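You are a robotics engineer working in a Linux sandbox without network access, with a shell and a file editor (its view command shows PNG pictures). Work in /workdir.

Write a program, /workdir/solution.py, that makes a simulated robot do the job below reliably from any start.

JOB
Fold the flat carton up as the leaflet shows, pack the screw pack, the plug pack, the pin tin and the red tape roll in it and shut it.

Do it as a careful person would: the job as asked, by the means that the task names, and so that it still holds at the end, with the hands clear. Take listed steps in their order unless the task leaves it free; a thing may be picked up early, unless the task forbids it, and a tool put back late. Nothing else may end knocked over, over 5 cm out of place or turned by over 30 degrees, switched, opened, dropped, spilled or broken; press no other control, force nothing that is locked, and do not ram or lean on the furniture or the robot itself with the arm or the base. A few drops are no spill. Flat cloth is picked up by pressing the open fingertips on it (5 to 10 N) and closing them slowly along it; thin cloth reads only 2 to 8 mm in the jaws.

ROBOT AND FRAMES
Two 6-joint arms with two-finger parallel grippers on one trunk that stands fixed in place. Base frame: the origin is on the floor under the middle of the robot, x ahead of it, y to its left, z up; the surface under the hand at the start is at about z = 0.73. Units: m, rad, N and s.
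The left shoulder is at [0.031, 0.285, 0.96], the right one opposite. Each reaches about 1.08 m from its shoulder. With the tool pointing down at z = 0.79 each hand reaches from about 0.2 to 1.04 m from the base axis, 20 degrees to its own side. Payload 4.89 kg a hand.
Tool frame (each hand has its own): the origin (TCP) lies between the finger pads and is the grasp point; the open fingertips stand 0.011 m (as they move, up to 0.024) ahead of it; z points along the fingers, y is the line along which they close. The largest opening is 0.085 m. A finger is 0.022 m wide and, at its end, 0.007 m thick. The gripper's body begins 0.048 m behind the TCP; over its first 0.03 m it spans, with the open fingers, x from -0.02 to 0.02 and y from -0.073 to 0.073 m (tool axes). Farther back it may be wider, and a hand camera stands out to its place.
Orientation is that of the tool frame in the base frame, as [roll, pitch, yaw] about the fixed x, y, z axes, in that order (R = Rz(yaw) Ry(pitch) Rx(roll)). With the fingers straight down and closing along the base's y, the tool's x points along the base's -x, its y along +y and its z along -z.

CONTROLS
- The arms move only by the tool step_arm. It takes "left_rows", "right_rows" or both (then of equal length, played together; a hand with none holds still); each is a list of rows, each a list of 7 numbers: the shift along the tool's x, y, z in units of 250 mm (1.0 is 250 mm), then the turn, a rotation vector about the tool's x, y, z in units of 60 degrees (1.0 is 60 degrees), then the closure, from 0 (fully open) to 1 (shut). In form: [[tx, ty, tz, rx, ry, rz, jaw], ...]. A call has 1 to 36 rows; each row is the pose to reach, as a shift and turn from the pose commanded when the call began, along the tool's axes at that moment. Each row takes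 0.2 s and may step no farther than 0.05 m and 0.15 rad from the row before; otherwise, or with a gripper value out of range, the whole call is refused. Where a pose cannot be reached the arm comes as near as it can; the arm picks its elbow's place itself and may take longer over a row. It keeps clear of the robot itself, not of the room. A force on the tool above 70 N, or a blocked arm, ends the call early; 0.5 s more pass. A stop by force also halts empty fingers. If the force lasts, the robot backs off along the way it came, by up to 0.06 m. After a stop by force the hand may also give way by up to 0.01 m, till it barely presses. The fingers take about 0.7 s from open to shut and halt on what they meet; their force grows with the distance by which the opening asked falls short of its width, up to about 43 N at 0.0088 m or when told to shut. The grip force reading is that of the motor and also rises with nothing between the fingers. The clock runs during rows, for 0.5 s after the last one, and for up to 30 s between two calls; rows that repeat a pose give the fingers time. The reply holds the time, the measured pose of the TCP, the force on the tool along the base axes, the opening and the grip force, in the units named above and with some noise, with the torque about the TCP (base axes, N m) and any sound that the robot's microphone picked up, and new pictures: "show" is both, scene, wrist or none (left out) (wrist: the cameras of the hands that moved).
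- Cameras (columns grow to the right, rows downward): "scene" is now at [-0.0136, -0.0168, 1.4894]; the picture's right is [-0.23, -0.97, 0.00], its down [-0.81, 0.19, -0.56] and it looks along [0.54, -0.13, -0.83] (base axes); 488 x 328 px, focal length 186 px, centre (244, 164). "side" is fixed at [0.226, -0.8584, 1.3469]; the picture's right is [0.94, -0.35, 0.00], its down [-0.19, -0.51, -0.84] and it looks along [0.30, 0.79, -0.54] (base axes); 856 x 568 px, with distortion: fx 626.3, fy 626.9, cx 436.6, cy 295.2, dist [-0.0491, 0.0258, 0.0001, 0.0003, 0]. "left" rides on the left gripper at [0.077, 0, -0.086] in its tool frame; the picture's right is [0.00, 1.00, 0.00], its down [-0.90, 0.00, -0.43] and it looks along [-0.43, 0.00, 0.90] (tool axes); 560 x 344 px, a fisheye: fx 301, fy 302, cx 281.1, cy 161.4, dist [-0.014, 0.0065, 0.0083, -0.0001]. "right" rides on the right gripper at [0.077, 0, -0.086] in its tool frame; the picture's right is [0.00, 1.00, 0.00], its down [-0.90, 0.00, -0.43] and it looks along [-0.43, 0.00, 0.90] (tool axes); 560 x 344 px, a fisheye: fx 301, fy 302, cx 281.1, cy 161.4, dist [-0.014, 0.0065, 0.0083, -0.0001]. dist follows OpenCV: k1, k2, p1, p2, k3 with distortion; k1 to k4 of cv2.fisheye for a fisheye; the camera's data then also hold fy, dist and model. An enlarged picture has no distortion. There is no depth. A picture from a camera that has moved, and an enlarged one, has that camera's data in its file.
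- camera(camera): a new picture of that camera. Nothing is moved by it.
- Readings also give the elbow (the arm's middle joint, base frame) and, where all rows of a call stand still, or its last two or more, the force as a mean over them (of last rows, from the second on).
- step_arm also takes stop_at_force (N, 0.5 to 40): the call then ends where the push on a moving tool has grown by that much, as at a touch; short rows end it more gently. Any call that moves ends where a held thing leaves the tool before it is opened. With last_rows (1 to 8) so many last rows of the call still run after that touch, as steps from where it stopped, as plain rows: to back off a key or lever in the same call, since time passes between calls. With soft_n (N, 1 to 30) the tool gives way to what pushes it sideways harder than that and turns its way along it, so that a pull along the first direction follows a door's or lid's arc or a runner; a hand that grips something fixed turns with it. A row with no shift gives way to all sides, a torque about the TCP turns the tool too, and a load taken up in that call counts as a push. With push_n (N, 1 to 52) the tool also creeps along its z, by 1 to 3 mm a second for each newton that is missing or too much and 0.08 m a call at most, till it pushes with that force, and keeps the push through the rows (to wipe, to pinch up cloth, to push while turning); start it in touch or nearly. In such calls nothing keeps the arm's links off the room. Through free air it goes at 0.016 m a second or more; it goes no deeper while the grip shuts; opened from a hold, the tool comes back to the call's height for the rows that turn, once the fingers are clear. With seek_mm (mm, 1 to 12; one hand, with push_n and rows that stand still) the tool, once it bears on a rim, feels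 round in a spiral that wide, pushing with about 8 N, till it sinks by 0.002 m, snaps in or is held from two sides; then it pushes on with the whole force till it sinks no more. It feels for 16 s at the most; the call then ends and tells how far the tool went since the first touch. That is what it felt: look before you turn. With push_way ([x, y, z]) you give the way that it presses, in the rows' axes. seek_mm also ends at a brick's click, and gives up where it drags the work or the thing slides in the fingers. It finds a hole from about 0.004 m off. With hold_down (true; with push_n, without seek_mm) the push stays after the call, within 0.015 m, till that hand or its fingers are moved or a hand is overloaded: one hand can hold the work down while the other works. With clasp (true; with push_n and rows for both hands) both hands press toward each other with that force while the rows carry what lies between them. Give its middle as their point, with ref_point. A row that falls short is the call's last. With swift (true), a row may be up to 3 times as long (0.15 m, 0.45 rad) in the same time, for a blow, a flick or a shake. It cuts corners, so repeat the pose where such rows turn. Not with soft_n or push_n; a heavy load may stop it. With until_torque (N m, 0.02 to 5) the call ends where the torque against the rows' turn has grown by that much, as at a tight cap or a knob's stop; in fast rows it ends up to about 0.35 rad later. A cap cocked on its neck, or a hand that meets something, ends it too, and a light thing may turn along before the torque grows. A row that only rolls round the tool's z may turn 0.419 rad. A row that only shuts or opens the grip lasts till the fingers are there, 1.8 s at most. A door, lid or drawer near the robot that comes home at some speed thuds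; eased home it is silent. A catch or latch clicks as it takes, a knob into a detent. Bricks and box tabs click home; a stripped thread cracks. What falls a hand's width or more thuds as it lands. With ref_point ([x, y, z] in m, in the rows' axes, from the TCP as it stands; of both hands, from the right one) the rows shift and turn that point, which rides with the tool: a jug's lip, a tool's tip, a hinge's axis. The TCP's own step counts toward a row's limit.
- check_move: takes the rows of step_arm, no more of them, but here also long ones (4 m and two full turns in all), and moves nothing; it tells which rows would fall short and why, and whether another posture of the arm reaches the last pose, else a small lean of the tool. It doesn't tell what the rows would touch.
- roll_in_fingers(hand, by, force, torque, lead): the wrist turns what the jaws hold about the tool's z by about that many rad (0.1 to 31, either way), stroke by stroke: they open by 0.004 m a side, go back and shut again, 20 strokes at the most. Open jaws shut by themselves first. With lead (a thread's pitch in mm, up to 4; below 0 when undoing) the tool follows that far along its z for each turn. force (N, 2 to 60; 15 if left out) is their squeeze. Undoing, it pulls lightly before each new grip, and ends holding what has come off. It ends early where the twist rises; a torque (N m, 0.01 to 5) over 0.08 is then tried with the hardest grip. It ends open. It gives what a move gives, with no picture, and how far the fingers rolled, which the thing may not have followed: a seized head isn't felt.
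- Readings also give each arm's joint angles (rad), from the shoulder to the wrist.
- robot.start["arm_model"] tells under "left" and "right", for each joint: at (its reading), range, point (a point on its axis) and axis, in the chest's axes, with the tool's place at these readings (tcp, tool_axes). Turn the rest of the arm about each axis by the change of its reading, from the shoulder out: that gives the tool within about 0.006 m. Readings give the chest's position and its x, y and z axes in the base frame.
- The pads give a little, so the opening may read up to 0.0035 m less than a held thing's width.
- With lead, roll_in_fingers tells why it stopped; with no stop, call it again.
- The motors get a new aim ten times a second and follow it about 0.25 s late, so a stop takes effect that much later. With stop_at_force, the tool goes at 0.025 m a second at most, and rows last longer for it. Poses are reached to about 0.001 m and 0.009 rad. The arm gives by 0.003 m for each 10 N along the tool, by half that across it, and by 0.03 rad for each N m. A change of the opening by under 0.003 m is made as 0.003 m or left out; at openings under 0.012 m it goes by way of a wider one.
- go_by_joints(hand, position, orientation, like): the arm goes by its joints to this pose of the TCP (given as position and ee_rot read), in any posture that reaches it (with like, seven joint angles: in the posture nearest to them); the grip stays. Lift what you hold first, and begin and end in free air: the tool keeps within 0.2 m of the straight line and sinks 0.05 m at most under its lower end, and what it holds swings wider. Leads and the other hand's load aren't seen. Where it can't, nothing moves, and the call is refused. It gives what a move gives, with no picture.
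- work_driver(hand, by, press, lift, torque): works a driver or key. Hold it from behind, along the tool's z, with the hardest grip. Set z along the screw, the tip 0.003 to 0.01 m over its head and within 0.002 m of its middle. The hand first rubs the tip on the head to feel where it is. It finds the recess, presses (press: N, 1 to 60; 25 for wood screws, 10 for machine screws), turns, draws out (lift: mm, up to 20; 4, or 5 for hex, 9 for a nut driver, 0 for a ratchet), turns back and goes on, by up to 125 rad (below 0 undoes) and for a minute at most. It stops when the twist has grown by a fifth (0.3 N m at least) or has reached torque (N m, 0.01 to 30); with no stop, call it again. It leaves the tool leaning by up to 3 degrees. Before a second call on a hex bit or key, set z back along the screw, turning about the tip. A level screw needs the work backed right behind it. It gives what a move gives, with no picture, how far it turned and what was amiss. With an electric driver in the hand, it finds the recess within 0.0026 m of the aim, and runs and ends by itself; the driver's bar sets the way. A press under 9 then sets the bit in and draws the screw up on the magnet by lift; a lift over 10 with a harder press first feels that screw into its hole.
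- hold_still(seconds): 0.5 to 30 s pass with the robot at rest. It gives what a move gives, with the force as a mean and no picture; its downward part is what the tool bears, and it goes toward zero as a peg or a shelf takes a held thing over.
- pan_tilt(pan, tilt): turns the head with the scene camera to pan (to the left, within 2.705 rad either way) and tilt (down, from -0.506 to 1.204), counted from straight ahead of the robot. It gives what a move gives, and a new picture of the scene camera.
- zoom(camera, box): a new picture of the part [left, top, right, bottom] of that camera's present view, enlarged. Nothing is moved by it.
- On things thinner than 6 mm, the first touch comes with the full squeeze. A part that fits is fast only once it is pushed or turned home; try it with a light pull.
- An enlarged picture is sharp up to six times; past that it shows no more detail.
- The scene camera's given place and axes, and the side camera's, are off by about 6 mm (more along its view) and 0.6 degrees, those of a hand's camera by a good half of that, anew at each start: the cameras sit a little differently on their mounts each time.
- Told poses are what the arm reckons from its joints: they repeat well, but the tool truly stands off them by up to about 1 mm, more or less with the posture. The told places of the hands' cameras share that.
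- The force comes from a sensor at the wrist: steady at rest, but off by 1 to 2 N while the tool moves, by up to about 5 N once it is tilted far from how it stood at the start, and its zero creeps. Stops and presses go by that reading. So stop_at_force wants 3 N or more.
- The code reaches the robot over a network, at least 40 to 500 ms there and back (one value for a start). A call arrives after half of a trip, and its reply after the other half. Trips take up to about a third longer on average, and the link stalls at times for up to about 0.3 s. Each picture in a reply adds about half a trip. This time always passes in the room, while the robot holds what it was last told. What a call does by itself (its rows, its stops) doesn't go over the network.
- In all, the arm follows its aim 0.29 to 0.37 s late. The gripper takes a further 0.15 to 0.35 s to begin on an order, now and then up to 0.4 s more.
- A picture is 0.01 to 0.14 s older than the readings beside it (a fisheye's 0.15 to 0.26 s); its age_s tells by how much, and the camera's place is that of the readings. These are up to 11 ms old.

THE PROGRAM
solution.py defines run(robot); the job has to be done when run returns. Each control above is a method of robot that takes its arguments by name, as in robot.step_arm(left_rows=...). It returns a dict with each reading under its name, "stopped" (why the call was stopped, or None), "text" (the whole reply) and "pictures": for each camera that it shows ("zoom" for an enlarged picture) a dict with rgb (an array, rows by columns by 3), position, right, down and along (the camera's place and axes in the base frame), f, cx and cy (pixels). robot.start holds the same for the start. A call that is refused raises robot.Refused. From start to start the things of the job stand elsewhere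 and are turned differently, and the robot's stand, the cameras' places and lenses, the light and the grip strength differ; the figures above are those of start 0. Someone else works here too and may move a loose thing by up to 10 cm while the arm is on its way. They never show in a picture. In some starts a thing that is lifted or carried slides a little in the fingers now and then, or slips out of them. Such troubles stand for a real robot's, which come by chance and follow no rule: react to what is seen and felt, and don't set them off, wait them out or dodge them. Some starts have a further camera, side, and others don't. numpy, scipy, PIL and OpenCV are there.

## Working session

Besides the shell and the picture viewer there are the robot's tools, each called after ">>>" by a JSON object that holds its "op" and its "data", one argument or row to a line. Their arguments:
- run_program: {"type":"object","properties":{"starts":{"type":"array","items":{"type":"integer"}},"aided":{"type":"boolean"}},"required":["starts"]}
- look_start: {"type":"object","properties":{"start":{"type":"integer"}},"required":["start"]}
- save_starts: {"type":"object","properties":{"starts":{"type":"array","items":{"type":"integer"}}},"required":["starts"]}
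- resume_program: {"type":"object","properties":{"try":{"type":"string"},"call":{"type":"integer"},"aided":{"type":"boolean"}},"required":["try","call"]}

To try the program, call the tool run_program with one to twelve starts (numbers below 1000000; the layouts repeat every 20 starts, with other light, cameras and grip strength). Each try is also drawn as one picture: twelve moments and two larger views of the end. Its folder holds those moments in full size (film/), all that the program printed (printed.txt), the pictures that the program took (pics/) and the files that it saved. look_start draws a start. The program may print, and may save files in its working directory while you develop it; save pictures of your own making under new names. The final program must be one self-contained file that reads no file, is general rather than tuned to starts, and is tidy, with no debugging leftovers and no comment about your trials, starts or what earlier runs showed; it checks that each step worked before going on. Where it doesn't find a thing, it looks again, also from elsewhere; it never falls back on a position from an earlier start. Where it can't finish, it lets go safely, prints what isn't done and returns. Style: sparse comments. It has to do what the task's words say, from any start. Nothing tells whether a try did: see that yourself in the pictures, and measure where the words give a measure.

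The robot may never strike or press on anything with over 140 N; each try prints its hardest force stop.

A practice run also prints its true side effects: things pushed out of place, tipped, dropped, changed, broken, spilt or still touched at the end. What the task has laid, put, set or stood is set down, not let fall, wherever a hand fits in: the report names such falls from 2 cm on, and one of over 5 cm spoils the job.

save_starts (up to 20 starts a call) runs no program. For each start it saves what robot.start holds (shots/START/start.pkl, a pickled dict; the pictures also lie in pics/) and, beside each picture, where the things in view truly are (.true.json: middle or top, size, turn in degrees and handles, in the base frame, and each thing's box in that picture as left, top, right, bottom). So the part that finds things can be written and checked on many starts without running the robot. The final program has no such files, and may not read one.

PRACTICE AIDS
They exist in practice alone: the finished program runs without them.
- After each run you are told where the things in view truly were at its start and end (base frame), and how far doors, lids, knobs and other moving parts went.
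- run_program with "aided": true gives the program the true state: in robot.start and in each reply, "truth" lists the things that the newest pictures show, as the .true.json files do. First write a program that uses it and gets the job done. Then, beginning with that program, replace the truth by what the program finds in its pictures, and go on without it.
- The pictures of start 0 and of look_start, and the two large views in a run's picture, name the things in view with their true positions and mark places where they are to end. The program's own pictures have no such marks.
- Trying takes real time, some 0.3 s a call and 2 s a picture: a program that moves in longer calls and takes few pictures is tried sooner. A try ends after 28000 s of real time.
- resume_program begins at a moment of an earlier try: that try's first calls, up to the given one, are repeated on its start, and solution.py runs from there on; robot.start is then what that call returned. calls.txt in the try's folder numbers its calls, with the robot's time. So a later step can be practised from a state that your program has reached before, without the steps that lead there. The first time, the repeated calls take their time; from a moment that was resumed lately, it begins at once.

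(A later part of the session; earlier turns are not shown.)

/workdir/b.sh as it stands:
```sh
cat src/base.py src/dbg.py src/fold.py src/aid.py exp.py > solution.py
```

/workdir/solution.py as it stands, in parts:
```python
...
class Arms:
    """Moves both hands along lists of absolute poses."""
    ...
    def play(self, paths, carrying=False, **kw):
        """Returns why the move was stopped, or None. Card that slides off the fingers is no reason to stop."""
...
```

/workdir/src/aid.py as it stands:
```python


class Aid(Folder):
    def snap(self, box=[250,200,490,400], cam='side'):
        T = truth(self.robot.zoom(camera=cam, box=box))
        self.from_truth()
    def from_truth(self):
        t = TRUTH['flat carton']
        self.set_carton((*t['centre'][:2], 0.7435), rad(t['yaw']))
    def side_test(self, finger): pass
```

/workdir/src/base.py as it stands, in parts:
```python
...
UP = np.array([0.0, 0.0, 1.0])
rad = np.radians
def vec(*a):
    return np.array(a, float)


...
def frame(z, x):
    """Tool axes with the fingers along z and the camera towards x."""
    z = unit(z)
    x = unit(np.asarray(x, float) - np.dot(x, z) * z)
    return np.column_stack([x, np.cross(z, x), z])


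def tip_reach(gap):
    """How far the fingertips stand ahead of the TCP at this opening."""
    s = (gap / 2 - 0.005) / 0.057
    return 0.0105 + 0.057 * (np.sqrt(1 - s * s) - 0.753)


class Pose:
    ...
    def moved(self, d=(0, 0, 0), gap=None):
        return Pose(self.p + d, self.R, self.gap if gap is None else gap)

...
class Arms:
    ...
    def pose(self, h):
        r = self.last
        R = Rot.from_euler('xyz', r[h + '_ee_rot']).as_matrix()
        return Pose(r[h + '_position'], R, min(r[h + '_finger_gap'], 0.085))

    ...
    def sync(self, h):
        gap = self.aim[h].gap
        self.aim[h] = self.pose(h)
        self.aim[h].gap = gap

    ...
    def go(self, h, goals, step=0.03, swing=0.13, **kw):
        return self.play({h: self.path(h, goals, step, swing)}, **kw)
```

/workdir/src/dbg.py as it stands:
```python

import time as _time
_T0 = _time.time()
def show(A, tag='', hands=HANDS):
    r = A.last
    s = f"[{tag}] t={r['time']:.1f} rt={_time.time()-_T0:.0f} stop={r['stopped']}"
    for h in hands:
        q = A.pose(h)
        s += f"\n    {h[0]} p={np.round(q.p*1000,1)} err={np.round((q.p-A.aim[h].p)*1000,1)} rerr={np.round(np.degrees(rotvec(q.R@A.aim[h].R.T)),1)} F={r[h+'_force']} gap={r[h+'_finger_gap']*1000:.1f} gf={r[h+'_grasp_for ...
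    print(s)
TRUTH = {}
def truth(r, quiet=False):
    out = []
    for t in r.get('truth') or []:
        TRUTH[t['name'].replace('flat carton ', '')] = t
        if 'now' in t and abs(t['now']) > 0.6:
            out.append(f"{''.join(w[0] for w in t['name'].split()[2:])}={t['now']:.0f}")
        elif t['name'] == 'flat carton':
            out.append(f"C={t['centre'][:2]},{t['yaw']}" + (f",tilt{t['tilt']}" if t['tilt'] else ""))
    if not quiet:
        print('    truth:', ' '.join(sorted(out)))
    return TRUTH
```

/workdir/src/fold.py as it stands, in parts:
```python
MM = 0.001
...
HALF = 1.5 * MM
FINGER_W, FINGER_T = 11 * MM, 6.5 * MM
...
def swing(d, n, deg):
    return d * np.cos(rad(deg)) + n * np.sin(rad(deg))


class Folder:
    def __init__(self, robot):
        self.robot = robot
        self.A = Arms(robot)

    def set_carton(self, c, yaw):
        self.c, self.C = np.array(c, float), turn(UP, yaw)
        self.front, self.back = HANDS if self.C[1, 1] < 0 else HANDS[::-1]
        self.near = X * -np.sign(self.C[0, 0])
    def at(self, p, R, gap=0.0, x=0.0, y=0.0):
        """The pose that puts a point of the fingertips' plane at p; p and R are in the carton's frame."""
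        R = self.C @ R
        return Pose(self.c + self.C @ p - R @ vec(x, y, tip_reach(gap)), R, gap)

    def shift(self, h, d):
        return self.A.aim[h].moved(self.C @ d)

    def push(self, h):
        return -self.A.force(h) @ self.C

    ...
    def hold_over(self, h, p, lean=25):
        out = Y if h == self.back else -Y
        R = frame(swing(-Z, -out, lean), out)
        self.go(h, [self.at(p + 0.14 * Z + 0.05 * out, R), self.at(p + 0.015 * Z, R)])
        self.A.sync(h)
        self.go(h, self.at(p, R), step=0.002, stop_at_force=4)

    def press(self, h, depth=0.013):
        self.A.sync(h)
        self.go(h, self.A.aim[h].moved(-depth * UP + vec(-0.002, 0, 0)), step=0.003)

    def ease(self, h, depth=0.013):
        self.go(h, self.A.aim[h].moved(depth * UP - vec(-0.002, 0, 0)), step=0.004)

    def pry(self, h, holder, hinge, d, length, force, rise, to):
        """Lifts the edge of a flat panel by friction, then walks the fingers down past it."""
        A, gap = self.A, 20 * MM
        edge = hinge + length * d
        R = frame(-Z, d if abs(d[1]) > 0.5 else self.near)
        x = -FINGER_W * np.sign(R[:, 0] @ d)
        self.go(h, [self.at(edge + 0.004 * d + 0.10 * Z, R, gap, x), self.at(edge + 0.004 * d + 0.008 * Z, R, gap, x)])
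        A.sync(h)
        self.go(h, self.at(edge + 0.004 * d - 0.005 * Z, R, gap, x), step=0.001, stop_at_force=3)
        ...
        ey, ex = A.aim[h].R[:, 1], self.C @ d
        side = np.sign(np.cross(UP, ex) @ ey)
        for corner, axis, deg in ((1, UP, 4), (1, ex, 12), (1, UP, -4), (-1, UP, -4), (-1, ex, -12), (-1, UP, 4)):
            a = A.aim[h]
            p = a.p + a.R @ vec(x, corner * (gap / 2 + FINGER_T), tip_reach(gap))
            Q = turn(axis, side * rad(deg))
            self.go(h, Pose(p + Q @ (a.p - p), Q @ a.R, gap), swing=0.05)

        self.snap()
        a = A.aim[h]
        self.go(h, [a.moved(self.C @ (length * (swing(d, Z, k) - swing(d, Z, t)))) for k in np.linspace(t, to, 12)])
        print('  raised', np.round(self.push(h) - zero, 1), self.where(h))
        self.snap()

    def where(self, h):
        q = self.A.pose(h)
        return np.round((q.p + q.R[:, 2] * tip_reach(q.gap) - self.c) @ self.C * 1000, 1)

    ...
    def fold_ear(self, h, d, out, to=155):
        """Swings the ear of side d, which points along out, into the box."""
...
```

```bash
cd /workdir
head -30 runs/015_start0/calls.txt | tr '\n' ';'; sed -n '/^def run/,$p' runs/015_start0/solution.py
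```

```text
1 4.6 s step_arm;2 6.8 s step_arm;3 10.9 s step_arm;4 14.0 s step_arm;5 15.8 s step_arm;6 19.5 s step_arm;7 20.7 s step_arm;8 23.5 s step_arm;9 25.2 s step_arm;10 25.4 s zoom;11 27.5 s step_arm;12 34.2 s step_arm;13 34.4 s zoom;14 55.2 s hold_still;15 56.8 s hold_still;16 60.1 s step_arm;17 61.7 s step_arm;18 61.8 s zoom;19 65.5 s step_arm;20 68.3 s step_arm;21 70.1 s step_arm;22 73.8 s step_arm;23 75.4 s step_arm;24 78.2 s step_arm;25 80.0 s step_arm;26 80.2 s zoom;27 82.4 s step_arm;28 89.2 s step_arm;29 89.4 s zoom;30 94.4 s step_arm;def run(robot):
    J = Aid(robot); A=J.A
    truth(robot.start); J.from_truth()
    J.hold_over(J.back, 0.03*Y)
    def t1(finger):
        J.snap(); robot.hold_still(seconds=20); A.last=robot.hold_still(seconds=1); print(J.push(J.front))
    def t2(finger):
        J.snap()
        for i in range(3):
            J.go(J.front,[finger(t) for t in range(130,59,-10)]+[finger(t) for t in range(60,133,6)])
    J.side_test=t1
    J.raise_side(J.near); J.snap()
    J.side_test=t2
    J.raise_side(-J.near); J.snap()
    J.press(J.back,0.008)
    J.fold_ear(J.front,-J.near,-Y); J.snap()
    J.fold_ear(J.front,J.near,-Y,to=170); J.snap()
    J.go(J.front, J.shift(J.front, -0.15*Y+0.05*Z)); J.snap()
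```

```bash
cd /workdir; cat > exp.py <<'E'
def run(robot):
    J = Aid(robot); A=J.A
    box=[250,230,450,400]
    J.snap(box)
    A.aim['left'].gap=A.aim['right'].gap=0
    h=J.front; d=J.near
    R = frame(-Z, J.near)
    hinge = 86.5 * MM * d - 0.025 * Y
    x = -FINGER_W
    def finger(t):
        if t <= 90:
            return J.at(hinge + 50 * MM * swing(d, Z, t) + HALF * np.sin(rad(t)) * d - 13 * MM * Z, R, x=x)
        return J.at(hinge + min(37+(t-90)/8,43) * MM * swing(d, Z, t) - HALF * swing(d, Z, t + 90), R, x=x)
    for top in (150,165,180):
        J.go(h,[finger(t) for t in range(130,top+1,5)],step=0.003)
        print(top, J.push(h), J.where(h)); J.snap(box)
        J.go(h,[finger(t) for t in range(top,59,-10)],step=0.012); J.snap(box)
        J.go(h,[finger(t) for t in range(60,131,10)],step=0.012)
    J.go(h,[finger(t) for t in range(130,59,-10)]+[finger(60).moved(0.06*UP)],step=0.012)
    J.fold_ear(h,d,-Y,to=130); J.snap(box)
E
sh b.sh
```

```text
(no output)
```

>>> {"op": "resume_program", "data": {
  "try": "015_start0",
  "call": 12,
  "aided": true
}}

```text
start 0: the program ran to its end; ended at 80 s after 22 calls; force stops 0; side effects: flat box is still touched; picture: runs/024_start0/film.png
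truly, at the start (base frame, m): flat carton middle [0.435, -0.019, 0.743], turned 179.0 degrees; screw pack middle [0.62, 0.257, 0.749], turned -106.0 degrees; flat carton inside top [0.435, -0.021, 0.745], turned 179.0 degrees; plug pack middle [0.53, 0.293, 0.752], turned -166.0 degrees; pin tin middle [0.56, -0.468, 0.751], turned -23.0 degrees; red tape roll middle [0.435, -0.402, 0.751], turned -80.0 degrees; flat carton inner wall middle [0.438, 0.142, 0.743], turned to 0.0 degrees (shut 90.0, open 0.0); flat carton left front ear middle [0.549, 0.084, 0.743], turned to -0.0 degrees (shut 90.0, open 0.0); flat carton wall top middle [0.438, 0.114, 0.743], turned to 0.0 degrees (shut 90.0, open 0.0); flat carton left lid wing middle [0.532, -0.227, 0.743], turned to 0.0 degrees (shut 90.0, open 0.0); flat carton front wall middle [0.437, 0.085, 0.743], turned to -0.0 degrees (shut 90.0, open 0.0); flat carton left side middle [0.547, -0.021, 0.743], turned to 0.0 degrees (shut 90.0, open 0.0); flat carton lid flap middle [0.429, -0.317, 0.743], turned to 0.0 degrees (shut 90.0, open 0.0); flat carton leaflet middle [0.75, -0.027, 0.863], turned -88.0 degrees; flat carton right front ear middle [0.326, 0.088, 0.743], turned to -0.0 degrees (shut 90.0, open 0.0); flat carton left back ear middle [0.544, -0.125, 0.743], turned to 0.0 degrees (shut 90.0, open 0.0)
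truly, at the end (base frame, m): flat carton middle [0.438, -0.022, 0.743], turned 178.0 degrees; screw pack middle [0.621, 0.257, 0.749], turned -105.0 degrees; flat carton inside top [0.438, -0.023, 0.745], turned 178.0 degrees; plug pack middle [0.53, 0.293, 0.752], turned -166.0 degrees; pin tin middle [0.56, -0.468, 0.751], turned -23.0 degrees; red tape roll middle [0.435, -0.402, 0.751], turned -80.0 degrees; flat carton board middle [0.444, -0.091, 0.736], turned -91.0 degrees; flat carton back wall middle [0.434, -0.126, 0.743], turned to 0.2 degrees (shut 90.0, open 0.0); flat carton right front ear middle [0.351, 0.086, 0.769], turned to -12.5 degrees (shut 90.0, open 0.0); flat carton right side middle [0.354, -0.018, 0.769], turned to 94.1 degrees (shut 90.0, open 0.0); flat carton right back ear middle [0.331, -0.114, 0.77], turned to -41.4 degrees (shut 90.0, open 0.0); flat carton left side middle [0.55, -0.026, 0.744], turned to 0.1 degrees (shut 90.0, open 0.0); flat carton front wall middle [0.442, 0.083, 0.743], turned to -0.0 degrees (shut 90.0, open 0.0); flat carton wall top middle [0.443, 0.111, 0.743], turned to 0.1 degrees (shut 90.0, open 0.0); flat carton left back ear middle [0.546, -0.13, 0.744], turned to 0.4 degrees (shut 90.0, open 0.0); flat carton inner wall middle [0.445, 0.139, 0.744], turned to 0.9 degrees (shut 90.0, open 0.0)
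truly, parts that move: flat carton inner wall turns from 90 (shut) to 0 (open) degrees: 0 at the start, 0 to 0.9 on the way, 0.9 at the end; flat carton left front ear turns from 90 (shut) to 0 (open) degrees: -0 at the start, -0 to -0 on the way, -0 at the end; flat carton wall top turns from 90 (shut) to 0 (open) degrees: 0 at the start, 0 to 0.1 on the way, 0.1 at the end; flat carton left lid wing turns from 90 (shut) to 0 (open) degrees: 0 at the start, 0 to 0 on the way, 0 at the end; flat carton front wall turns from 90 (shut) to 0 (open) degrees: -0 at the start, -0 to 0.1 on the way, -0 at the end; flat carton left side turns from 90 (shut) to 0 (open) degrees: 0 at the start, 0 to 0.1 on the way, 0.1 at the end; flat carton lid flap turns from 90 (shut) to 0 (open) degrees: 0 at the start, 0 to 0 on the way, 0 at the end; flat carton right front ear turns from 90 (shut) to 0 (open) degrees: -0 at the start, -78.8 to -0 on the way, -12.5 at the end
    truth: C=[0.436, -0.019],179.0 rs=130
150 [-1.12017847e+01  4.50258693e-03 -8.70000000e+00] [ 63.8 -25.1  24.8]
    truth: C=[0.436, -0.019],179.0 rbe=-24 rfe=-24 rs=146
    truth: C=[0.436, -0.019],179.0 rbe=-9 rfe=-9 rs=79
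165 [ -9.10035927  -0.05883213 -11.        ] [ 58.  -24.9  15.7]
    truth: C=[0.437, -0.019],179.0 rbe=-74 rfe=-74 rs=160
    truth: C=[0.437, -0.019],179.0 rbe=-36 rfe=-36 rs=88
180 [-17.58983242   4.99377567 -37.7       ] [ 56.9 -24.5  13.8]
    truth: C=[0.437, -0.019],179.0 rbe=-79 rfe=-79 rs=162
    truth: C=[0.437, -0.019],179.0 rbe=-42 rfe=-42 rs=94
  ear [ 0.05635375  2.50136448 -2.9       ]
    truth: C=[0.439, -0.022],178.0 iw=1 rbe=-42 rfe=-28 rs=145
    truth: C=[0.438, -0.022],178.0 iw=1 rbe=-41 rfe=-12 rs=94
```

```bash
cd /workdir
python - <<'E'
s=open('src/fold.py').read()
a=s.index("        self.snap()\n        a = A.aim[h]\n        self.go(h, [a.moved(self.C @ (length")
s=s[:a]+'''        return R, x

    def where(self, h):
        q = self.A.pose(h)
        return np.round((q.p + q.R[:, 2] * tip_reach(q.gap) - self.c) @ self.C * 1000, 1)

    def raise_side(self, d):
        h, hinge = self.front, 86.5 * MM * d - 0.012 * Y
        R, x = self.pry(h, self.back, hinge, d, 50 * MM, 11, 10 * MM)

        def finger(t):
            return self.at(hinge + on_panel(d, Z, t, 50 * MM, 7 * MM), R, 0.02, x)
        self.go(h, [finger(t) for t in range(20, 166, 5)], step=0.006)
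        print('  over', self.push(h))
        self.snap()
        self.go(h, [finger(t) for t in range(160, 69, -10)] + [finger(70).moved(0.06 * UP)], step=0.015)
        self.ease(self.back)

    def fold_ear(self, h, d, out, to=155):
        """Swings the ear of side d, which points along out, into the box."""
        R = frame(-Z, self.near)
        hinge = 87 * MM * d + 75.5 * MM * out + 9 * MM * Z

        def finger(t, r=42 * MM):
            n = swing(out, -d, t + 90)
            back = HALF + FINGER_W * abs(n[0]) + FINGER_T * abs(n[1])
            return self.at(hinge + r * swing(out, -d, t) - back * n, R)
        self.go(h, [finger(-55).moved(0.08 * UP), finger(-55)])
        self.go(h, [finger(t) for t in range(-50, to + 1, 10)] + [finger(to)], step=0.01)
        print('  ear', self.push(h))
        self.snap()
        self.go(h, [finger(t) for t in range(to, 64, -15)] + [finger(60), finger(60).moved(0.08 * UP)], step=0.02)

    def chain(self, f, wt, iw, r):
        """A point of the inner wall and its direction, for these angles of the three front creases."""
        e = swing(-Y, Z, f + wt + iw)
        return (-79 * Y + 50 * swing(-Y, Z, f) + 7 * swing(-Y, Z, f + wt) + r * e) * MM, e

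    def raise_front(self):
        h, hinge = self.front, -79 * MM * Y
        R, x = self.pry(h, self.back, hinge, -Y, 104.5 * MM, 9, 14 * MM)
        self.go(h, [self.at(hinge + on_panel(-Y, Z, t, 103.5 * MM, 7 * MM), R, 0.02, x)
                    for t in (*range(12, 97, 4), 80, 65, 50, 38)])
        self.go(h, self.shift(h, 0.06 * Z - 0.02 * Y))
        self.snap()

    def roll(self):
        h, R = self.front, frame(-Z, self.near)
        inner = np.sign(R[1, 1])

        def finger(f, wt, iw, gap=0.05):
            t = f + wt + iw
            p, e = self.chain(f, wt, iw, 0)
            p = p + on_panel(-Y, Z, t, 47.5 * MM, 10 * MM)
            if t > 190:
                gap = min(gap, p[1] + 80.5 * MM + (265 - t) * 0.06 * MM)
            return self.at(p, R, gap, y=inner * (gap / 2 + FINGER_T * np.clip((190 - t) / 20, 0, 1)))
        start = finger(30, 0, 0)
        self.go(h, [start.moved(0.05 * UP), start])
        last = (30, 0, 0)
        for now in ((88, 5, 5), (90, 45, 14), (90, 80, 18), (90, 90, 40), (90, 90, 65), (90, 90, 80), (90, 90, 90)):
            self.go(h, [finger(*(np.array(last) + k * (np.array(now) - last))) for k in np.linspace(0.125, 1, 8)], step=0.012)
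            last = now
            print('  roll', now, np.round(self.push(h), 1), self.A.last[h + '_finger_gap'], self.A.last[h + '_grasp_force'], [l for l in self.A.last['text'].splitlines() if 'sound' in l or 'click' in l])
            self.snap()
            if np.linalg.norm(self.push(h)) > 25:
                break
'''
s=s.replace("def pry(self, h, holder, hinge, d, length, force, rise, to):","def pry(self, h, holder, hinge, d, length, force, rise):")
s=s.replace("class Folder:",'''def on_panel(d, n, deg, length, lap):
    """Where the tip of a finger along -n goes to hold a panel at this angle, lapping its edge."""
    e = swing(d, n, deg)
    return length * e - HALF * swing(d, n, deg + 90) - lap * (n if deg < 90 else e)


class Folder:''')
open('src/fold.py','w').write(s)
E
cat > exp.py <<'E'
def run(robot):
    J = Aid(robot); A=J.A
    truth(robot.start); J.from_truth()
    J.hold_over(J.back, 0.025*Y, 32)
    J.raise_side(J.near); J.snap()
    J.raise_side(-J.near); J.snap()
    J.press(J.back,0.008)
    J.fold_ear(J.front,-J.near,-Y); J.snap()
    J.fold_ear(J.front,J.near,-Y); J.snap()
    J.ease(J.back,0.008)
    J.go(J.back, J.shift(J.back,0.01*Z))
    J.hold_over(J.back, 0.06*Y, 32)
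    J.raise_front()
    J.roll()
    h=J.front
    J.go(h,[A.aim[h].moved(gap=0.04)]*3); J.snap()
    J.go(h,J.shift(h,0.1*Z)); J.snap()
E
sh b.sh
```

```text
(no output)
```

>>> {"op": "run_program", "data": {
  "starts": [0],
  "aided": true
}}

```text
start 0: the program ran to its end; ended at 177 s after 91 calls; force stops 0; side effects: flat box is still touched; picture: runs/025_start0/film.png
truly, at the start (base frame, m): flat carton middle [0.435, -0.019, 0.743], turned 179.0 degrees; screw pack middle [0.62, 0.257, 0.749], turned -106.0 degrees; flat carton inside top [0.435, -0.021, 0.745], turned 179.0 degrees; plug pack middle [0.53, 0.293, 0.752], turned -166.0 degrees; pin tin middle [0.56, -0.468, 0.751], turned -23.0 degrees; red tape roll middle [0.435, -0.402, 0.751], turned -80.0 degrees; flat carton inner wall middle [0.438, 0.142, 0.743], turned to 0.0 degrees (shut 90.0, open 0.0); flat carton left front ear middle [0.549, 0.084, 0.743], turned to -0.0 degrees (shut 90.0, open 0.0); flat carton wall top middle [0.438, 0.114, 0.743], turned to 0.0 degrees (shut 90.0, open 0.0); flat carton left lid wing middle [0.532, -0.227, 0.743], turned to 0.0 degrees (shut 90.0, open 0.0); flat carton front wall middle [0.437, 0.085, 0.743], turned to -0.0 degrees (shut 90.0, open 0.0); flat carton left side middle [0.547, -0.021, 0.743], turned to 0.0 degrees (shut 90.0, open 0.0); flat carton lid flap middle [0.429, -0.317, 0.743], turned to 0.0 degrees (shut 90.0, open 0.0); flat carton leaflet middle [0.75, -0.027, 0.863], turned -88.0 degrees; flat carton right front ear middle [0.326, 0.088, 0.743], turned to -0.0 degrees (shut 90.0, open 0.0); flat carton left back ear middle [0.544, -0.125, 0.743], turned to 0.0 degrees (shut 90.0, open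 0.0)
truly, at the end (base frame, m): flat carton middle [0.435, -0.019, 0.743], turned 179.0 degrees; screw pack middle [0.622, 0.257, 0.749], turned -104.0 degrees; flat carton inside top [0.435, -0.02, 0.745], turned 179.0 degrees; plug pack middle [0.53, 0.294, 0.752], turned -166.0 degrees; pin tin middle [0.56, -0.468, 0.751], turned -23.0 degrees; red tape roll middle [0.435, -0.402, 0.751], turned -80.0 degrees; flat carton board middle [0.444, -0.091, 0.736], turned -91.0 degrees; flat carton back wall middle [0.433, -0.123, 0.743], turned to 0.2 degrees (shut 90.0, open 0.0); flat carton left back ear middle [0.545, -0.124, 0.744], turned to 0.2 degrees (shut 90.0, open 0.0); flat carton right back ear middle [0.322, -0.12, 0.744], turned to 0.1 degrees (shut 90.0, open 0.0); flat carton lid middle [0.431, -0.222, 0.744], turned to -0.2 degrees (shut 90.0, open 0.0); flat carton left side middle [0.547, -0.021, 0.744], turned to 0.2 degrees (shut 90.0, open 0.0); flat carton right side middle [0.323, -0.016, 0.744], turned to 0.9 degrees (shut 90.0, open 0.0); flat carton front wall middle [0.437, 0.086, 0.744], turned to 0.1 degrees (shut 90.0, open 0.0); flat carton wall top middle [0.438, 0.114, 0.744], turned to 0.8 degrees (shut 90.0, open 0.0); flat carton inner wall middle [0.438, 0.142, 0.745], turned to 1.0 degrees (shut 90.0, open 0.0)
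truly, parts that move: flat carton inner wall turns from 90 (shut) to 0 (open) degrees: 0 at the start, 0 to 3.5 on the way, 1 at the end; flat carton left front ear turns from 90 (shut) to 0 (open) degrees: -0 at the start, -0 to -0 on the way, -0 at the end; flat carton wall top turns from 90 (shut) to 0 (open) degrees: 0 at the start, 0 to 4 on the way, 0.8 at the end; flat carton left lid wing turns from 90 (shut) to 0 (open) degrees: 0 at the start, 0 to 0 on the way, 0 at the end; flat carton front wall turns from 90 (shut) to 0 (open) degrees: -0 at the start, -0 to 4 on the way, 0.1 at the end; flat carton left side turns from 90 (shut) to 0 (open) degrees: 0 at the start, 0 to 12.4 on the way, 0.2 at the end; flat carton lid flap turns from 90 (shut) to 0 (open) degrees: 0 at the start, 0 to 0 on the way, 0 at the end; flat carton right front ear turns from 90 (shut) to 0 (open) degrees: -0 at the start, -0 to -0 on the way, -0 at the end
    truth: C=[0.435, -0.019],179.0
  preload 2.6 [147.6 -11.9  -0.9]
  preload 7.5 [147.5 -12.   -1. ]
  preload 10.2 [147.3 -12.1  -1.1]
  lifted [-10.9  -0.6   2.1] [146.  -12.3   7.9]
  over [ 0.10173001 -0.09823953 -0.2       ]
    truth: C=[0.437, -0.019],178.0 rs=1
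    truth: C=[0.436, -0.019],178.0 rs=1
  preload 3.9 [-147.1  -12.5    0.2]
  preload 6.5 [-147.1  -12.5   -0. ]
  preload 11.2 [-146.9  -12.5    0.6]
  lifted [12.  -1.5  1.8] [-145.2  -13.    10.3]
  over [ 0.31377705 -0.38928648  0.3       ]
    truth: C=[0.435, -0.018],179.0 rs=1
    truth: C=[0.435, -0.018],179.0 rs=1
  ear [ 0.10522049 -0.29820907  0.4       ]
    truth: C=[0.435, -0.018],179.0 rs=1
    truth: C=[0.435, -0.018],179.0 rs=1
  ear [-0.19647906 -0.20346002  0.        ]
    truth: C=[0.435, -0.018],179.0 rs=1
    truth: C=[0.435, -0.018],179.0 rs=1
  preload 1.4 [   0.3 -194.    -0.6]
  preload 6.4 [   0.2 -193.8   -0.6]
  preload 9.4 [ 1.000e-01 -1.937e+02 -6.000e-01]
  lifted [ 1.   8.7 -0.2] [   0.2 -192.1   13.1]
    truth: C=[0.435, -0.019],179.0 iw=1 rs=1 wt=1
  roll (88, 5, 5) [ 0.1 -0.1  0.7] 0.0505 0.1 []
    truth: C=[0.435, -0.019],179.0 iw=1 rs=1 wt=1
  roll (90, 45, 14) [0.2 0.  0.7] 0.0505 0.1 []
    truth: C=[0.435, -0.019],179.0 iw=1 rs=1 wt=1
  roll (90, 80, 18) [ 0.1 -0.5  0.2] 0.0505 0.1 []
    truth: C=[0.435, -0.019],179.0 iw=1 rs=1 wt=1
  roll (90, 90, 40) [0.2 0.  0.5] 0.0403 0.0 []
    truth: C=[0.435, -0.019],179.0 iw=1 wt=1
  roll (90, 90, 65) [0.  0.  0.3] 0.0284 0.0 []
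    truth: C=[0.435, -0.019],179.0 iw=1 wt=1
  roll (90, 90, 80) [ 0.3 -0.6  0.8] 0.0165 0.1 []
    truth: C=[0.435, -0.019],179.0 iw=1 wt=1
  roll (90, 90, 90) [ 0.2 -0.2  0.6] 0.0106 0.1 []
    truth: C=[0.435, -0.019],179.0 iw=1 wt=1
    truth: C=[0.435, -0.019],179.0 iw=1 wt=1
    truth: C=[0.435, -0.019],179.0 iw=1 rs=1 wt=1
```

```bash
cd /workdir; python - <<'E'
s=open('src/fold.py').read()
s=s.replace("        return R, x\n",'''
        def finger(deg):
            return self.at(hinge + on_panel(d, Z, deg, length, 7 * MM), R, gap, x)
        extra = (A.aim[h].p - finger(t).p) @ self.C
        extra = vec(extra @ d, extra[2])

        def pressing(deg):
            fade = np.clip((75 - deg) / 35, 0, 1)
            return finger(deg).moved(self.C @ (fade * (extra[0] * swing(d, Z, deg - t) + extra[1] * Z)))
        self.go(h, [pressing(deg) for deg in np.arange(t + 4, to + 4, 4).clip(0, to)], step=0.008)
        return finger
''')
s=s.replace("def pry(self, h, holder, hinge, d, length, force, rise):","def pry(self, h, holder, hinge, d, length, force, rise, to):")
s=s.replace('''        R, x = self.pry(h, self.back, hinge, d, 50 * MM, 11, 10 * MM)

        def finger(t):
            return self.at(hinge + on_panel(d, Z, t, 50 * MM, 7 * MM), R, 0.02, x)
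        self.go(h, [finger(t) for t in range(20, 166, 5)], step=0.006)
''','''        finger = self.pry(h, self.back, hinge, d, 50 * MM, 11, 10 * MM, 165)
''')
s=s.replace('''        R, x = self.pry(h, self.back, hinge, -Y, 104.5 * MM, 9, 14 * MM)
        self.go(h, [self.at(hinge + on_panel(-Y, Z, t, 103.5 * MM, 7 * MM), R, 0.02, x)
                    for t in (*range(12, 97, 4), 80, 65, 50, 38)])
''','''        finger = self.pry(h, self.back, hinge, -Y, 104.5 * MM, 9, 14 * MM, 97)
        self.snap()
        self.go(h, [finger(t) for t in (80, 65, 50, 38)])
''')
open('src/fold.py','w').write(s)
E
sed -i 's/J.raise_side(J.near); J.snap()/J.raise_side(J.near); J.snap(); assert TRUTH["right side"]["now"]>50/' exp.py
sh b.sh
```

```text
(no output)
```

>>> {"op": "run_program", "data": {
  "starts": [0],
  "aided": true
}}

```text
start 0: the program ran to its end; ended at 192 s after 98 calls; force stops 0; side effects: flat box is still touched; picture: runs/026_start0/film.png
truly, at the start (base frame, m): flat carton middle [0.435, -0.019, 0.743], turned 179.0 degrees; screw pack middle [0.62, 0.257, 0.749], turned -106.0 degrees; flat carton inside top [0.435, -0.021, 0.745], turned 179.0 degrees; plug pack middle [0.53, 0.293, 0.752], turned -166.0 degrees; pin tin middle [0.56, -0.468, 0.751], turned -23.0 degrees; red tape roll middle [0.435, -0.402, 0.751], turned -80.0 degrees; flat carton inner wall middle [0.438, 0.142, 0.743], turned to 0.0 degrees (shut 90.0, open 0.0); flat carton left front ear middle [0.549, 0.084, 0.743], turned to -0.0 degrees (shut 90.0, open 0.0); flat carton wall top middle [0.438, 0.114, 0.743], turned to 0.0 degrees (shut 90.0, open 0.0); flat carton left lid wing middle [0.532, -0.227, 0.743], turned to 0.0 degrees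 (shut 90.0, open 0.0); flat carton front wall middle [0.437, 0.085, 0.743], turned to -0.0 degrees (shut 90.0, open 0.0); flat carton left side middle [0.547, -0.021, 0.743], turned to 0.0 degrees (shut 90.0, open 0.0); flat carton lid flap middle [0.429, -0.317, 0.743], turned to 0.0 degrees (shut 90.0, open 0.0); flat carton leaflet middle [0.75, -0.027, 0.863], turned -88.0 degrees; flat carton right front ear middle [0.326, 0.088, 0.743], turned to -0.0 degrees (shut 90.0, open 0.0); flat carton left back ear middle [0.544, -0.125, 0.743], turned to 0.0 degrees (shut 90.0, open 0.0)
truly, at the end (base frame, m): flat carton middle [0.435, -0.013, 0.743], turned 179.0 degrees; screw pack middle [0.622, 0.257, 0.749], turned -104.0 degrees; flat carton inside top [0.435, -0.015, 0.745], turned 179.0 degrees; plug pack middle [0.53, 0.294, 0.752], turned -166.0 degrees; pin tin middle [0.56, -0.468, 0.751], turned -23.0 degrees; red tape roll middle [0.435, -0.402, 0.751], turned -80.0 degrees; flat carton board middle [0.444, -0.091, 0.736], turned -91.0 degrees; flat carton back wall middle [0.433, -0.117, 0.743], turned to 0.0 degrees (shut 90.0, open 0.0); flat carton inner wall middle [0.437, 0.076, 0.801], turned to 71.6 degrees (shut 90.0, open 0.0); flat carton wall top middle [0.438, 0.097, 0.786], turned to 29.9 degrees (shut 90.0, open 0.0); flat carton right back ear middle [0.33, -0.111, 0.767], turned to -32.5 degrees (shut 90.0, open 0.0); flat carton left back ear middle [0.536, -0.115, 0.767], turned to -28.5 degrees (shut 90.0, open 0.0); flat carton right side middle [0.347, -0.011, 0.769], turned to 85.0 degrees (shut 90.0, open 0.0); flat carton front wall middle [0.437, 0.081, 0.763], turned to 51.8 degrees (shut 90.0, open 0.0); flat carton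 left side middle [0.525, -0.015, 0.768], turned to 83.4 degrees (shut 90.0, open 0.0); flat carton left front ear middle [0.498, 0.065, 0.772], turned to 82.2 degrees (shut 90.0, open 0.0)
truly, parts that move: flat carton inner wall turns from 90 (shut) to 0 (open) degrees: 0 at the start, 0 to 121.1 on the way, 71.6 at the end; flat carton left front ear turns from 90 (shut) to 0 (open) degrees: -0 at the start, -48.4 to 155.5 on the way, 82.2 at the end; flat carton wall top turns from 90 (shut) to 0 (open) degrees: 0 at the start, 0 to 55.8 on the way, 29.9 at the end; flat carton left lid wing turns from 90 (shut) to 0 (open) degrees: 0 at the start, 0 to 0 on the way, 0 at the end; flat carton front wall turns from 90 (shut) to 0 (open) degrees: -0 at the start, -0 to 92.3 on the way, 51.8 at the end; flat carton left side turns from 90 (shut) to 0 (open) degrees: 0 at the start, 0 to 152.8 on the way, 83.4 at the end; flat carton lid flap turns from 90 (shut) to 0 (open) degrees: 0 at the start, 0 to 0 on the way, 0 at the end; flat carton right front ear turns from 90 (shut) to 0 (open) degrees: -0 at the start, -69 to 154.6 on the way, 89.5 at the end

  lifted [-11.6  -1.1   1.1] [145.8 -12.4   8. ]
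  over [ -2.69958878  -0.0471215  -11.4       ]
    truth: C=[0.438, -0.019],178.0 rbe=-69 rfe=-69 rs=158
    truth: C=[0.437, -0.019],178.0 rbe=-33 rfe=-33 rs=85
  preload 3.5 [-146.9  -12.     0.4]
  preload 5.8 [-146.8  -12.     0.4]
  preload 8.9 [-146.6  -11.9    0.6]
  preload 11.5 [-146.4  -11.9    0.9]
  lifted [11.5  1.6  1.7] [-145.   -12.3   10.1]
  over [  2.08476094   0.47304527 -17.6       ]
    truth: C=[0.435, -0.018],179.0 lbe=-48 lfe=-48 ls=153 rbe=-33 rs=85
    truth: C=[0.435, -0.019],179.0 lbe=-29 lfe=-29 ls=83 rbe=-33 rs=85
  ear [-0.3964486 -0.2069505  0.1      ]
    truth: C=[0.434, -0.019],179.0 lbe=-29 lfe=155 ls=84 rbe=-33 rs=85
    truth: C=[0.434, -0.019],179.0 lbe=-29 lfe=82 ls=81 rbe=-33 rs=85
  ear [0.19298858 0.40342956 0.        ]
    truth: C=[0.435, -0.019],179.0 lbe=-29 lfe=82 ls=81 rbe=-33 rfe=155 rs=85
    truth: C=[0.435, -0.019],179.0 lbe=-29 lfe=82 ls=81 rbe=-33 rfe=81 rs=82
  preload 4.5 [-1.000e-01 -1.943e+02 -8.000e-01]
  preload 7.2 [  -0.3 -194.1   -0.8]
  preload 10.0 [-1.000e-01 -1.938e+02 -8.000e-01]
  lifted [ 0.7 10.2 -0.9] [ 1.000e-01 -1.922e+02  1.350e+01]
    truth: C=[0.435, -0.02],179.0 fw=89 iw=7 lbe=-29 lfe=89 rbe=-33 rfe=89 rs=81 wt=8
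    truth: C=[0.435, -0.02],179.0 fw=43 iw=1 lbe=-29 ls=80 rbe=-33 rs=81 wt=1
  roll (88, 5, 5) [-0.1  1.4  0.3] 0.0505 0.1 []
    truth: C=[0.435, -0.02],179.0 fw=90 iw=5 lbe=-29 lfe=91 rbe=-33 rfe=91 rs=81 wt=5
  roll (90, 45, 14) [-0.4  1.4 -2.5] 0.0508 0.1 []
    truth: C=[0.435, -0.02],179.0 fw=92 iw=13 lbe=-29 lfe=103 rbe=-33 rfe=105 rs=81 wt=36
  roll (90, 80, 18) [ 0.3 -1.9 -5.8] 0.0521 2.3 []
    truth: C=[0.435, -0.019],179.0 fw=92 iw=41 lbe=-28 lfe=103 ls=83 rbe=-32 rfe=102 wt=50
  roll (90, 90, 40) [-1.2 -1.2 -5. ] 0.0429 1.4 []
    truth: C=[0.435, -0.019],179.0 fw=88 iw=81 lbe=-28 lfe=90 rbe=-32 rfe=90 rs=85 wt=52
  roll (90, 90, 65) [ 0.6 -3.1 -1.1] 0.0264 1.7 []
    truth: C=[0.435, -0.019],179.0 fw=89 iw=104 lbe=-28 lfe=90 ls=86 rbe=-32 rfe=90 wt=50
  roll (90, 90, 80) [-0.6 -2.5 -2.2] 0.0172 1.4 []
    truth: C=[0.435, -0.018],179.0 fw=90 iw=119 lbe=-28 lfe=90 ls=87 rbe=-32 rfe=90 wt=51
  roll (90, 90, 90) [-0.  -2.9  0.4] 0.0109 4.7 []
    truth: C=[0.435, -0.017],179.0 fw=90 iw=121 lbe=-28 lfe=90 rbe=-32 rfe=90 rs=88 wt=56
    truth: C=[0.435, -0.017],179.0 fw=89 iw=109 lbe=-28 lfe=90 rbe=-32 rfe=90 rs=88 wt=45
    truth: C=[0.435, -0.013],179.0 fw=52 iw=72 lbe=-28 lfe=82 ls=83 rbe=-32 rs=85 wt=30
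```

```bash
cd /workdir; tail -8 runs/026_start0/calls.txt | tr '\n' ';'; cat > exp.py <<'E'
def run(robot):
    J = Aid(robot); A=J.A
    box=[290,230,450,330]
    J.snap(box)
    h=J.front
    def st(tag):
        print(tag, np.round(J.push(h), 1), J.where(h), A.last[h + '_finger_gap'], A.last[h + '_grasp_force'], [l for l in A.last['text'].splitlines() if 'sound' in l or 'click' in l]); J.snap(box)
    J.go(h,[A.aim[h].moved(gap=0.005)]*3); st('tight')
    for i in range(4):
        J.go(h,J.shift(h,-0.003*Z),step=0.001); st('down')
    J.go(h,[A.aim[h].moved(gap=0.04)]*3); st('open')
    J.go(h,J.shift(h,0.1*Z)); st('up')
E
sh b.sh
```

```text
91 179.7 s step_arm;92 179.8 s zoom;93 188.0 s step_arm;94 188.2 s zoom;95 190.1 s step_arm;96 190.2 s zoom;97 191.9 s step_arm;98 192.1 s zoom;
```

>>> {"op": "resume_program", "data": {
  "try": "026_start0",
  "call": 93,
  "aided": true
}}

```text
start 0: the program ran to its end; ended at 201 s after 15 calls; force stops 0; side effects: flat box is still touched; picture: runs/027_start0/film.png
truly, at the start (base frame, m): flat carton middle [0.435, -0.019, 0.743], turned 179.0 degrees; screw pack middle [0.62, 0.257, 0.749], turned -106.0 degrees; flat carton inside top [0.435, -0.021, 0.745], turned 179.0 degrees; plug pack middle [0.53, 0.293, 0.752], turned -166.0 degrees; pin tin middle [0.56, -0.468, 0.751], turned -23.0 degrees; red tape roll middle [0.435, -0.402, 0.751], turned -80.0 degrees; flat carton inner wall middle [0.438, 0.142, 0.743], turned to 0.0 degrees (shut 90.0, open 0.0); flat carton left front ear middle [0.549, 0.084, 0.743], turned to -0.0 degrees (shut 90.0, open 0.0); flat carton wall top middle [0.438, 0.114, 0.743], turned to 0.0 degrees (shut 90.0, open 0.0); flat carton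 left lid wing middle [0.532, -0.227, 0.743], turned to 0.0 degrees (shut 90.0, open 0.0); flat carton front wall middle [0.437, 0.085, 0.743], turned to -0.0 degrees (shut 90.0, open 0.0); flat carton left side middle [0.547, -0.021, 0.743], turned to 0.0 degrees (shut 90.0, open 0.0); flat carton lid flap middle [0.429, -0.317, 0.743], turned to 0.0 degrees (shut 90.0, open 0.0); flat carton leaflet middle [0.75, -0.027, 0.863], turned -88.0 degrees; flat carton right front ear middle [0.326, 0.088, 0.743], turned to -0.0 degrees (shut 90.0, open 0.0); flat carton left back ear middle [0.544, -0.125, 0.743], turned to 0.0 degrees (shut 90.0, open 0.0)
truly, at the end (base frame, m): flat carton middle [0.435, -0.016, 0.743], turned 179.0 degrees; screw pack middle [0.622, 0.257, 0.749], turned -104.0 degrees; flat carton inside top [0.435, -0.018, 0.745], turned 179.0 degrees; plug pack middle [0.53, 0.294, 0.752], turned -166.0 degrees; pin tin middle [0.56, -0.468, 0.751], turned -23.0 degrees; red tape roll middle [0.435, -0.402, 0.751], turned -80.0 degrees; flat carton board middle [0.444, -0.091, 0.736], turned -91.0 degrees; flat carton back wall middle [0.433, -0.121, 0.743], turned to 0.0 degrees (shut 90.0, open 0.0); flat carton inner wall middle [0.437, 0.071, 0.799], turned to 71.8 degrees (shut 90.0, open 0.0); flat carton wall top middle [0.437, 0.094, 0.786], turned to 34.1 degrees (shut 90.0, open 0.0); flat carton left back ear middle [0.536, -0.119, 0.767], turned to -28.5 degrees (shut 90.0, open 0.0); flat carton right back ear middle [0.33, -0.114, 0.767], turned to -32.5 degrees (shut 90.0, open 0.0); flat carton front wall middle [0.437, 0.078, 0.763], turned to 51.9 degrees (shut 90.0, open 0.0); flat carton left front ear middle [0.497, 0.062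, 0.772], turned to 82.3 degrees (shut 90.0, open 0.0); flat carton right front ear middle [0.377, 0.064, 0.771], turned to 83.4 degrees (shut 90.0, open 0.0); flat carton right side middle [0.347, -0.015, 0.769], turned to 85.0 degrees (shut 90.0, open 0.0)
truly, parts that move: flat carton inner wall turns from 90 (shut) to 0 (open) degrees: 0 at the start, 0 to 121.1 on the way, 71.8 at the end; flat carton left front ear turns from 90 (shut) to 0 (open) degrees: -0 at the start, -48.4 to 155.5 on the way, 82.3 at the end; flat carton wall top turns from 90 (shut) to 0 (open) degrees: 0 at the start, 0 to 60.9 on the way, 34.1 at the end; flat carton left lid wing turns from 90 (shut) to 0 (open) degrees: 0 at the start, 0 to 0 on the way, 0 at the end; flat carton front wall turns from 90 (shut) to 0 (open) degrees: -0 at the start, -0 to 92.3 on the way, 51.9 at the end; flat carton left side turns from 90 (shut) to 0 (open) degrees: 0 at the start, 0 to 152.8 on the way, 87.4 at the end; flat carton lid flap turns from 90 (shut) to 0 (open) degrees: 0 at the start, 0 to 0 on the way, 0 at the end; flat carton right front ear turns from 90 (shut) to 0 (open) degrees: -0 at the start, -69 to 154.6 on the way, 83.4 at the end
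    truth: C=[0.435, -0.017],179.0 fw=90 iw=121 lbe=-28 lfe=90 rbe=-32 rfe=90 rs=88 wt=56
tight [ 0.1 -0.5  0.3] [ -0.7 -74.9  12.2] 0.0092 16.9 []
    truth: C=[0.435, -0.018],179.0 fw=90 iw=121 lbe=-28 lfe=90 rbe=-32 rfe=90 rs=88 wt=59
down [-1.7  0.9 -7.2] [ -0.7 -75.9  12.2] 0.0092 16.1 []
    truth: C=[0.435, -0.018],179.0 fw=90 iw=120 lbe=-28 lfe=90 rbe=-32 rfe=90 rs=88 wt=59
down [ -3.8   2.2 -16. ] [ -0.8 -75.9  12.1] 0.0092 16.8 []
    truth: C=[0.435, -0.018],179.0 fw=90 iw=120 lbe=-28 lfe=90 rbe=-32 rfe=90 rs=88 wt=60
down [ -5.4   3.3 -22.7] [ -0.9 -75.8  12. ] 0.0092 16.2 []
    truth: C=[0.435, -0.018],179.0 fw=90 iw=119 lbe=-28 lfe=90 rbe=-32 rfe=90 rs=88 wt=60
down [ -4.7   3.4 -23.9] [ -1.  -75.8  10.4] 0.0092 16.6 []
    truth: C=[0.435, -0.018],179.0 fw=90 iw=119 lbe=-28 lfe=90 rbe=-32 rfe=90 rs=88 wt=61
open [-0.4 -1.1 -0.5] [ -1.  -75.5  12.6] 0.0403 0.4 []
    truth: C=[0.435, -0.018],179.0 fw=89 iw=107 lbe=-28 lfe=90 rbe=-32 rfe=90 rs=88 wt=50
up [ 0.3 -0.3  0.7] [ -1.1 -76.3 102.5] 0.0403 0.2 []
    truth: C=[0.435, -0.016],179.0 fw=52 iw=72 lbe=-28 lfe=82 rbe=-32 rfe=83 rs=85 wt=34
```

```bash
cd /workdir
cat >> src/dbg.py <<'E'
def extra(r):
    keys=('time','left','right','chest','head','truth','picture')
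    return [l for l in r['text'].splitlines() if not l.startswith(keys)]
E
cat > exp.py <<'E'
def run(robot):
    J = Aid(robot); A=J.A
    box=[290,230,450,330]
    J.snap(box)
    A.aim['right'].gap=0
    h,b=J.front,J.back
    def st(tag,h=h):
        print(tag, np.round(J.push(h), 1), J.where(h), A.last[h + '_finger_gap'], A.last[h + '_grasp_force'], extra(A.last)); J.snap(box)
    J.go(h,[A.aim[h].moved(gap=0.007)]*3); st('tight')
    J.go(b,J.shift(b,0.02*Z)); A.sync(b)
    R=frame(swing(-Z,-Y,35),Y)
    for d in (J.near,-J.near):
        p=lambda u,z: J.at(u*MM*d-0.01*Y+z*MM*Z,R)
        J.go(b,[J.shift(b,0.03*Y+0.06*Z),p(110,100).moved(J.C@(0.03*Y)),p(110,35),p(98,35)])
        J.go(b,p(93.5,35),step=0.002); st('tap',b)
        J.go(b,p(92,35),step=0.002); st('tap',b)
        J.go(b,p(110,35)); st('off',b)
    for i in range(3):
        J.go(h,J.shift(h,-0.003*Z),step=0.001); st('down')
    J.go(h,[A.aim[h].moved(gap=0.04)]*3); st('open')
    J.go(h,J.shift(h,0.1*Z)); st('up')
E
sh b.sh
```

```text
(no output)
```

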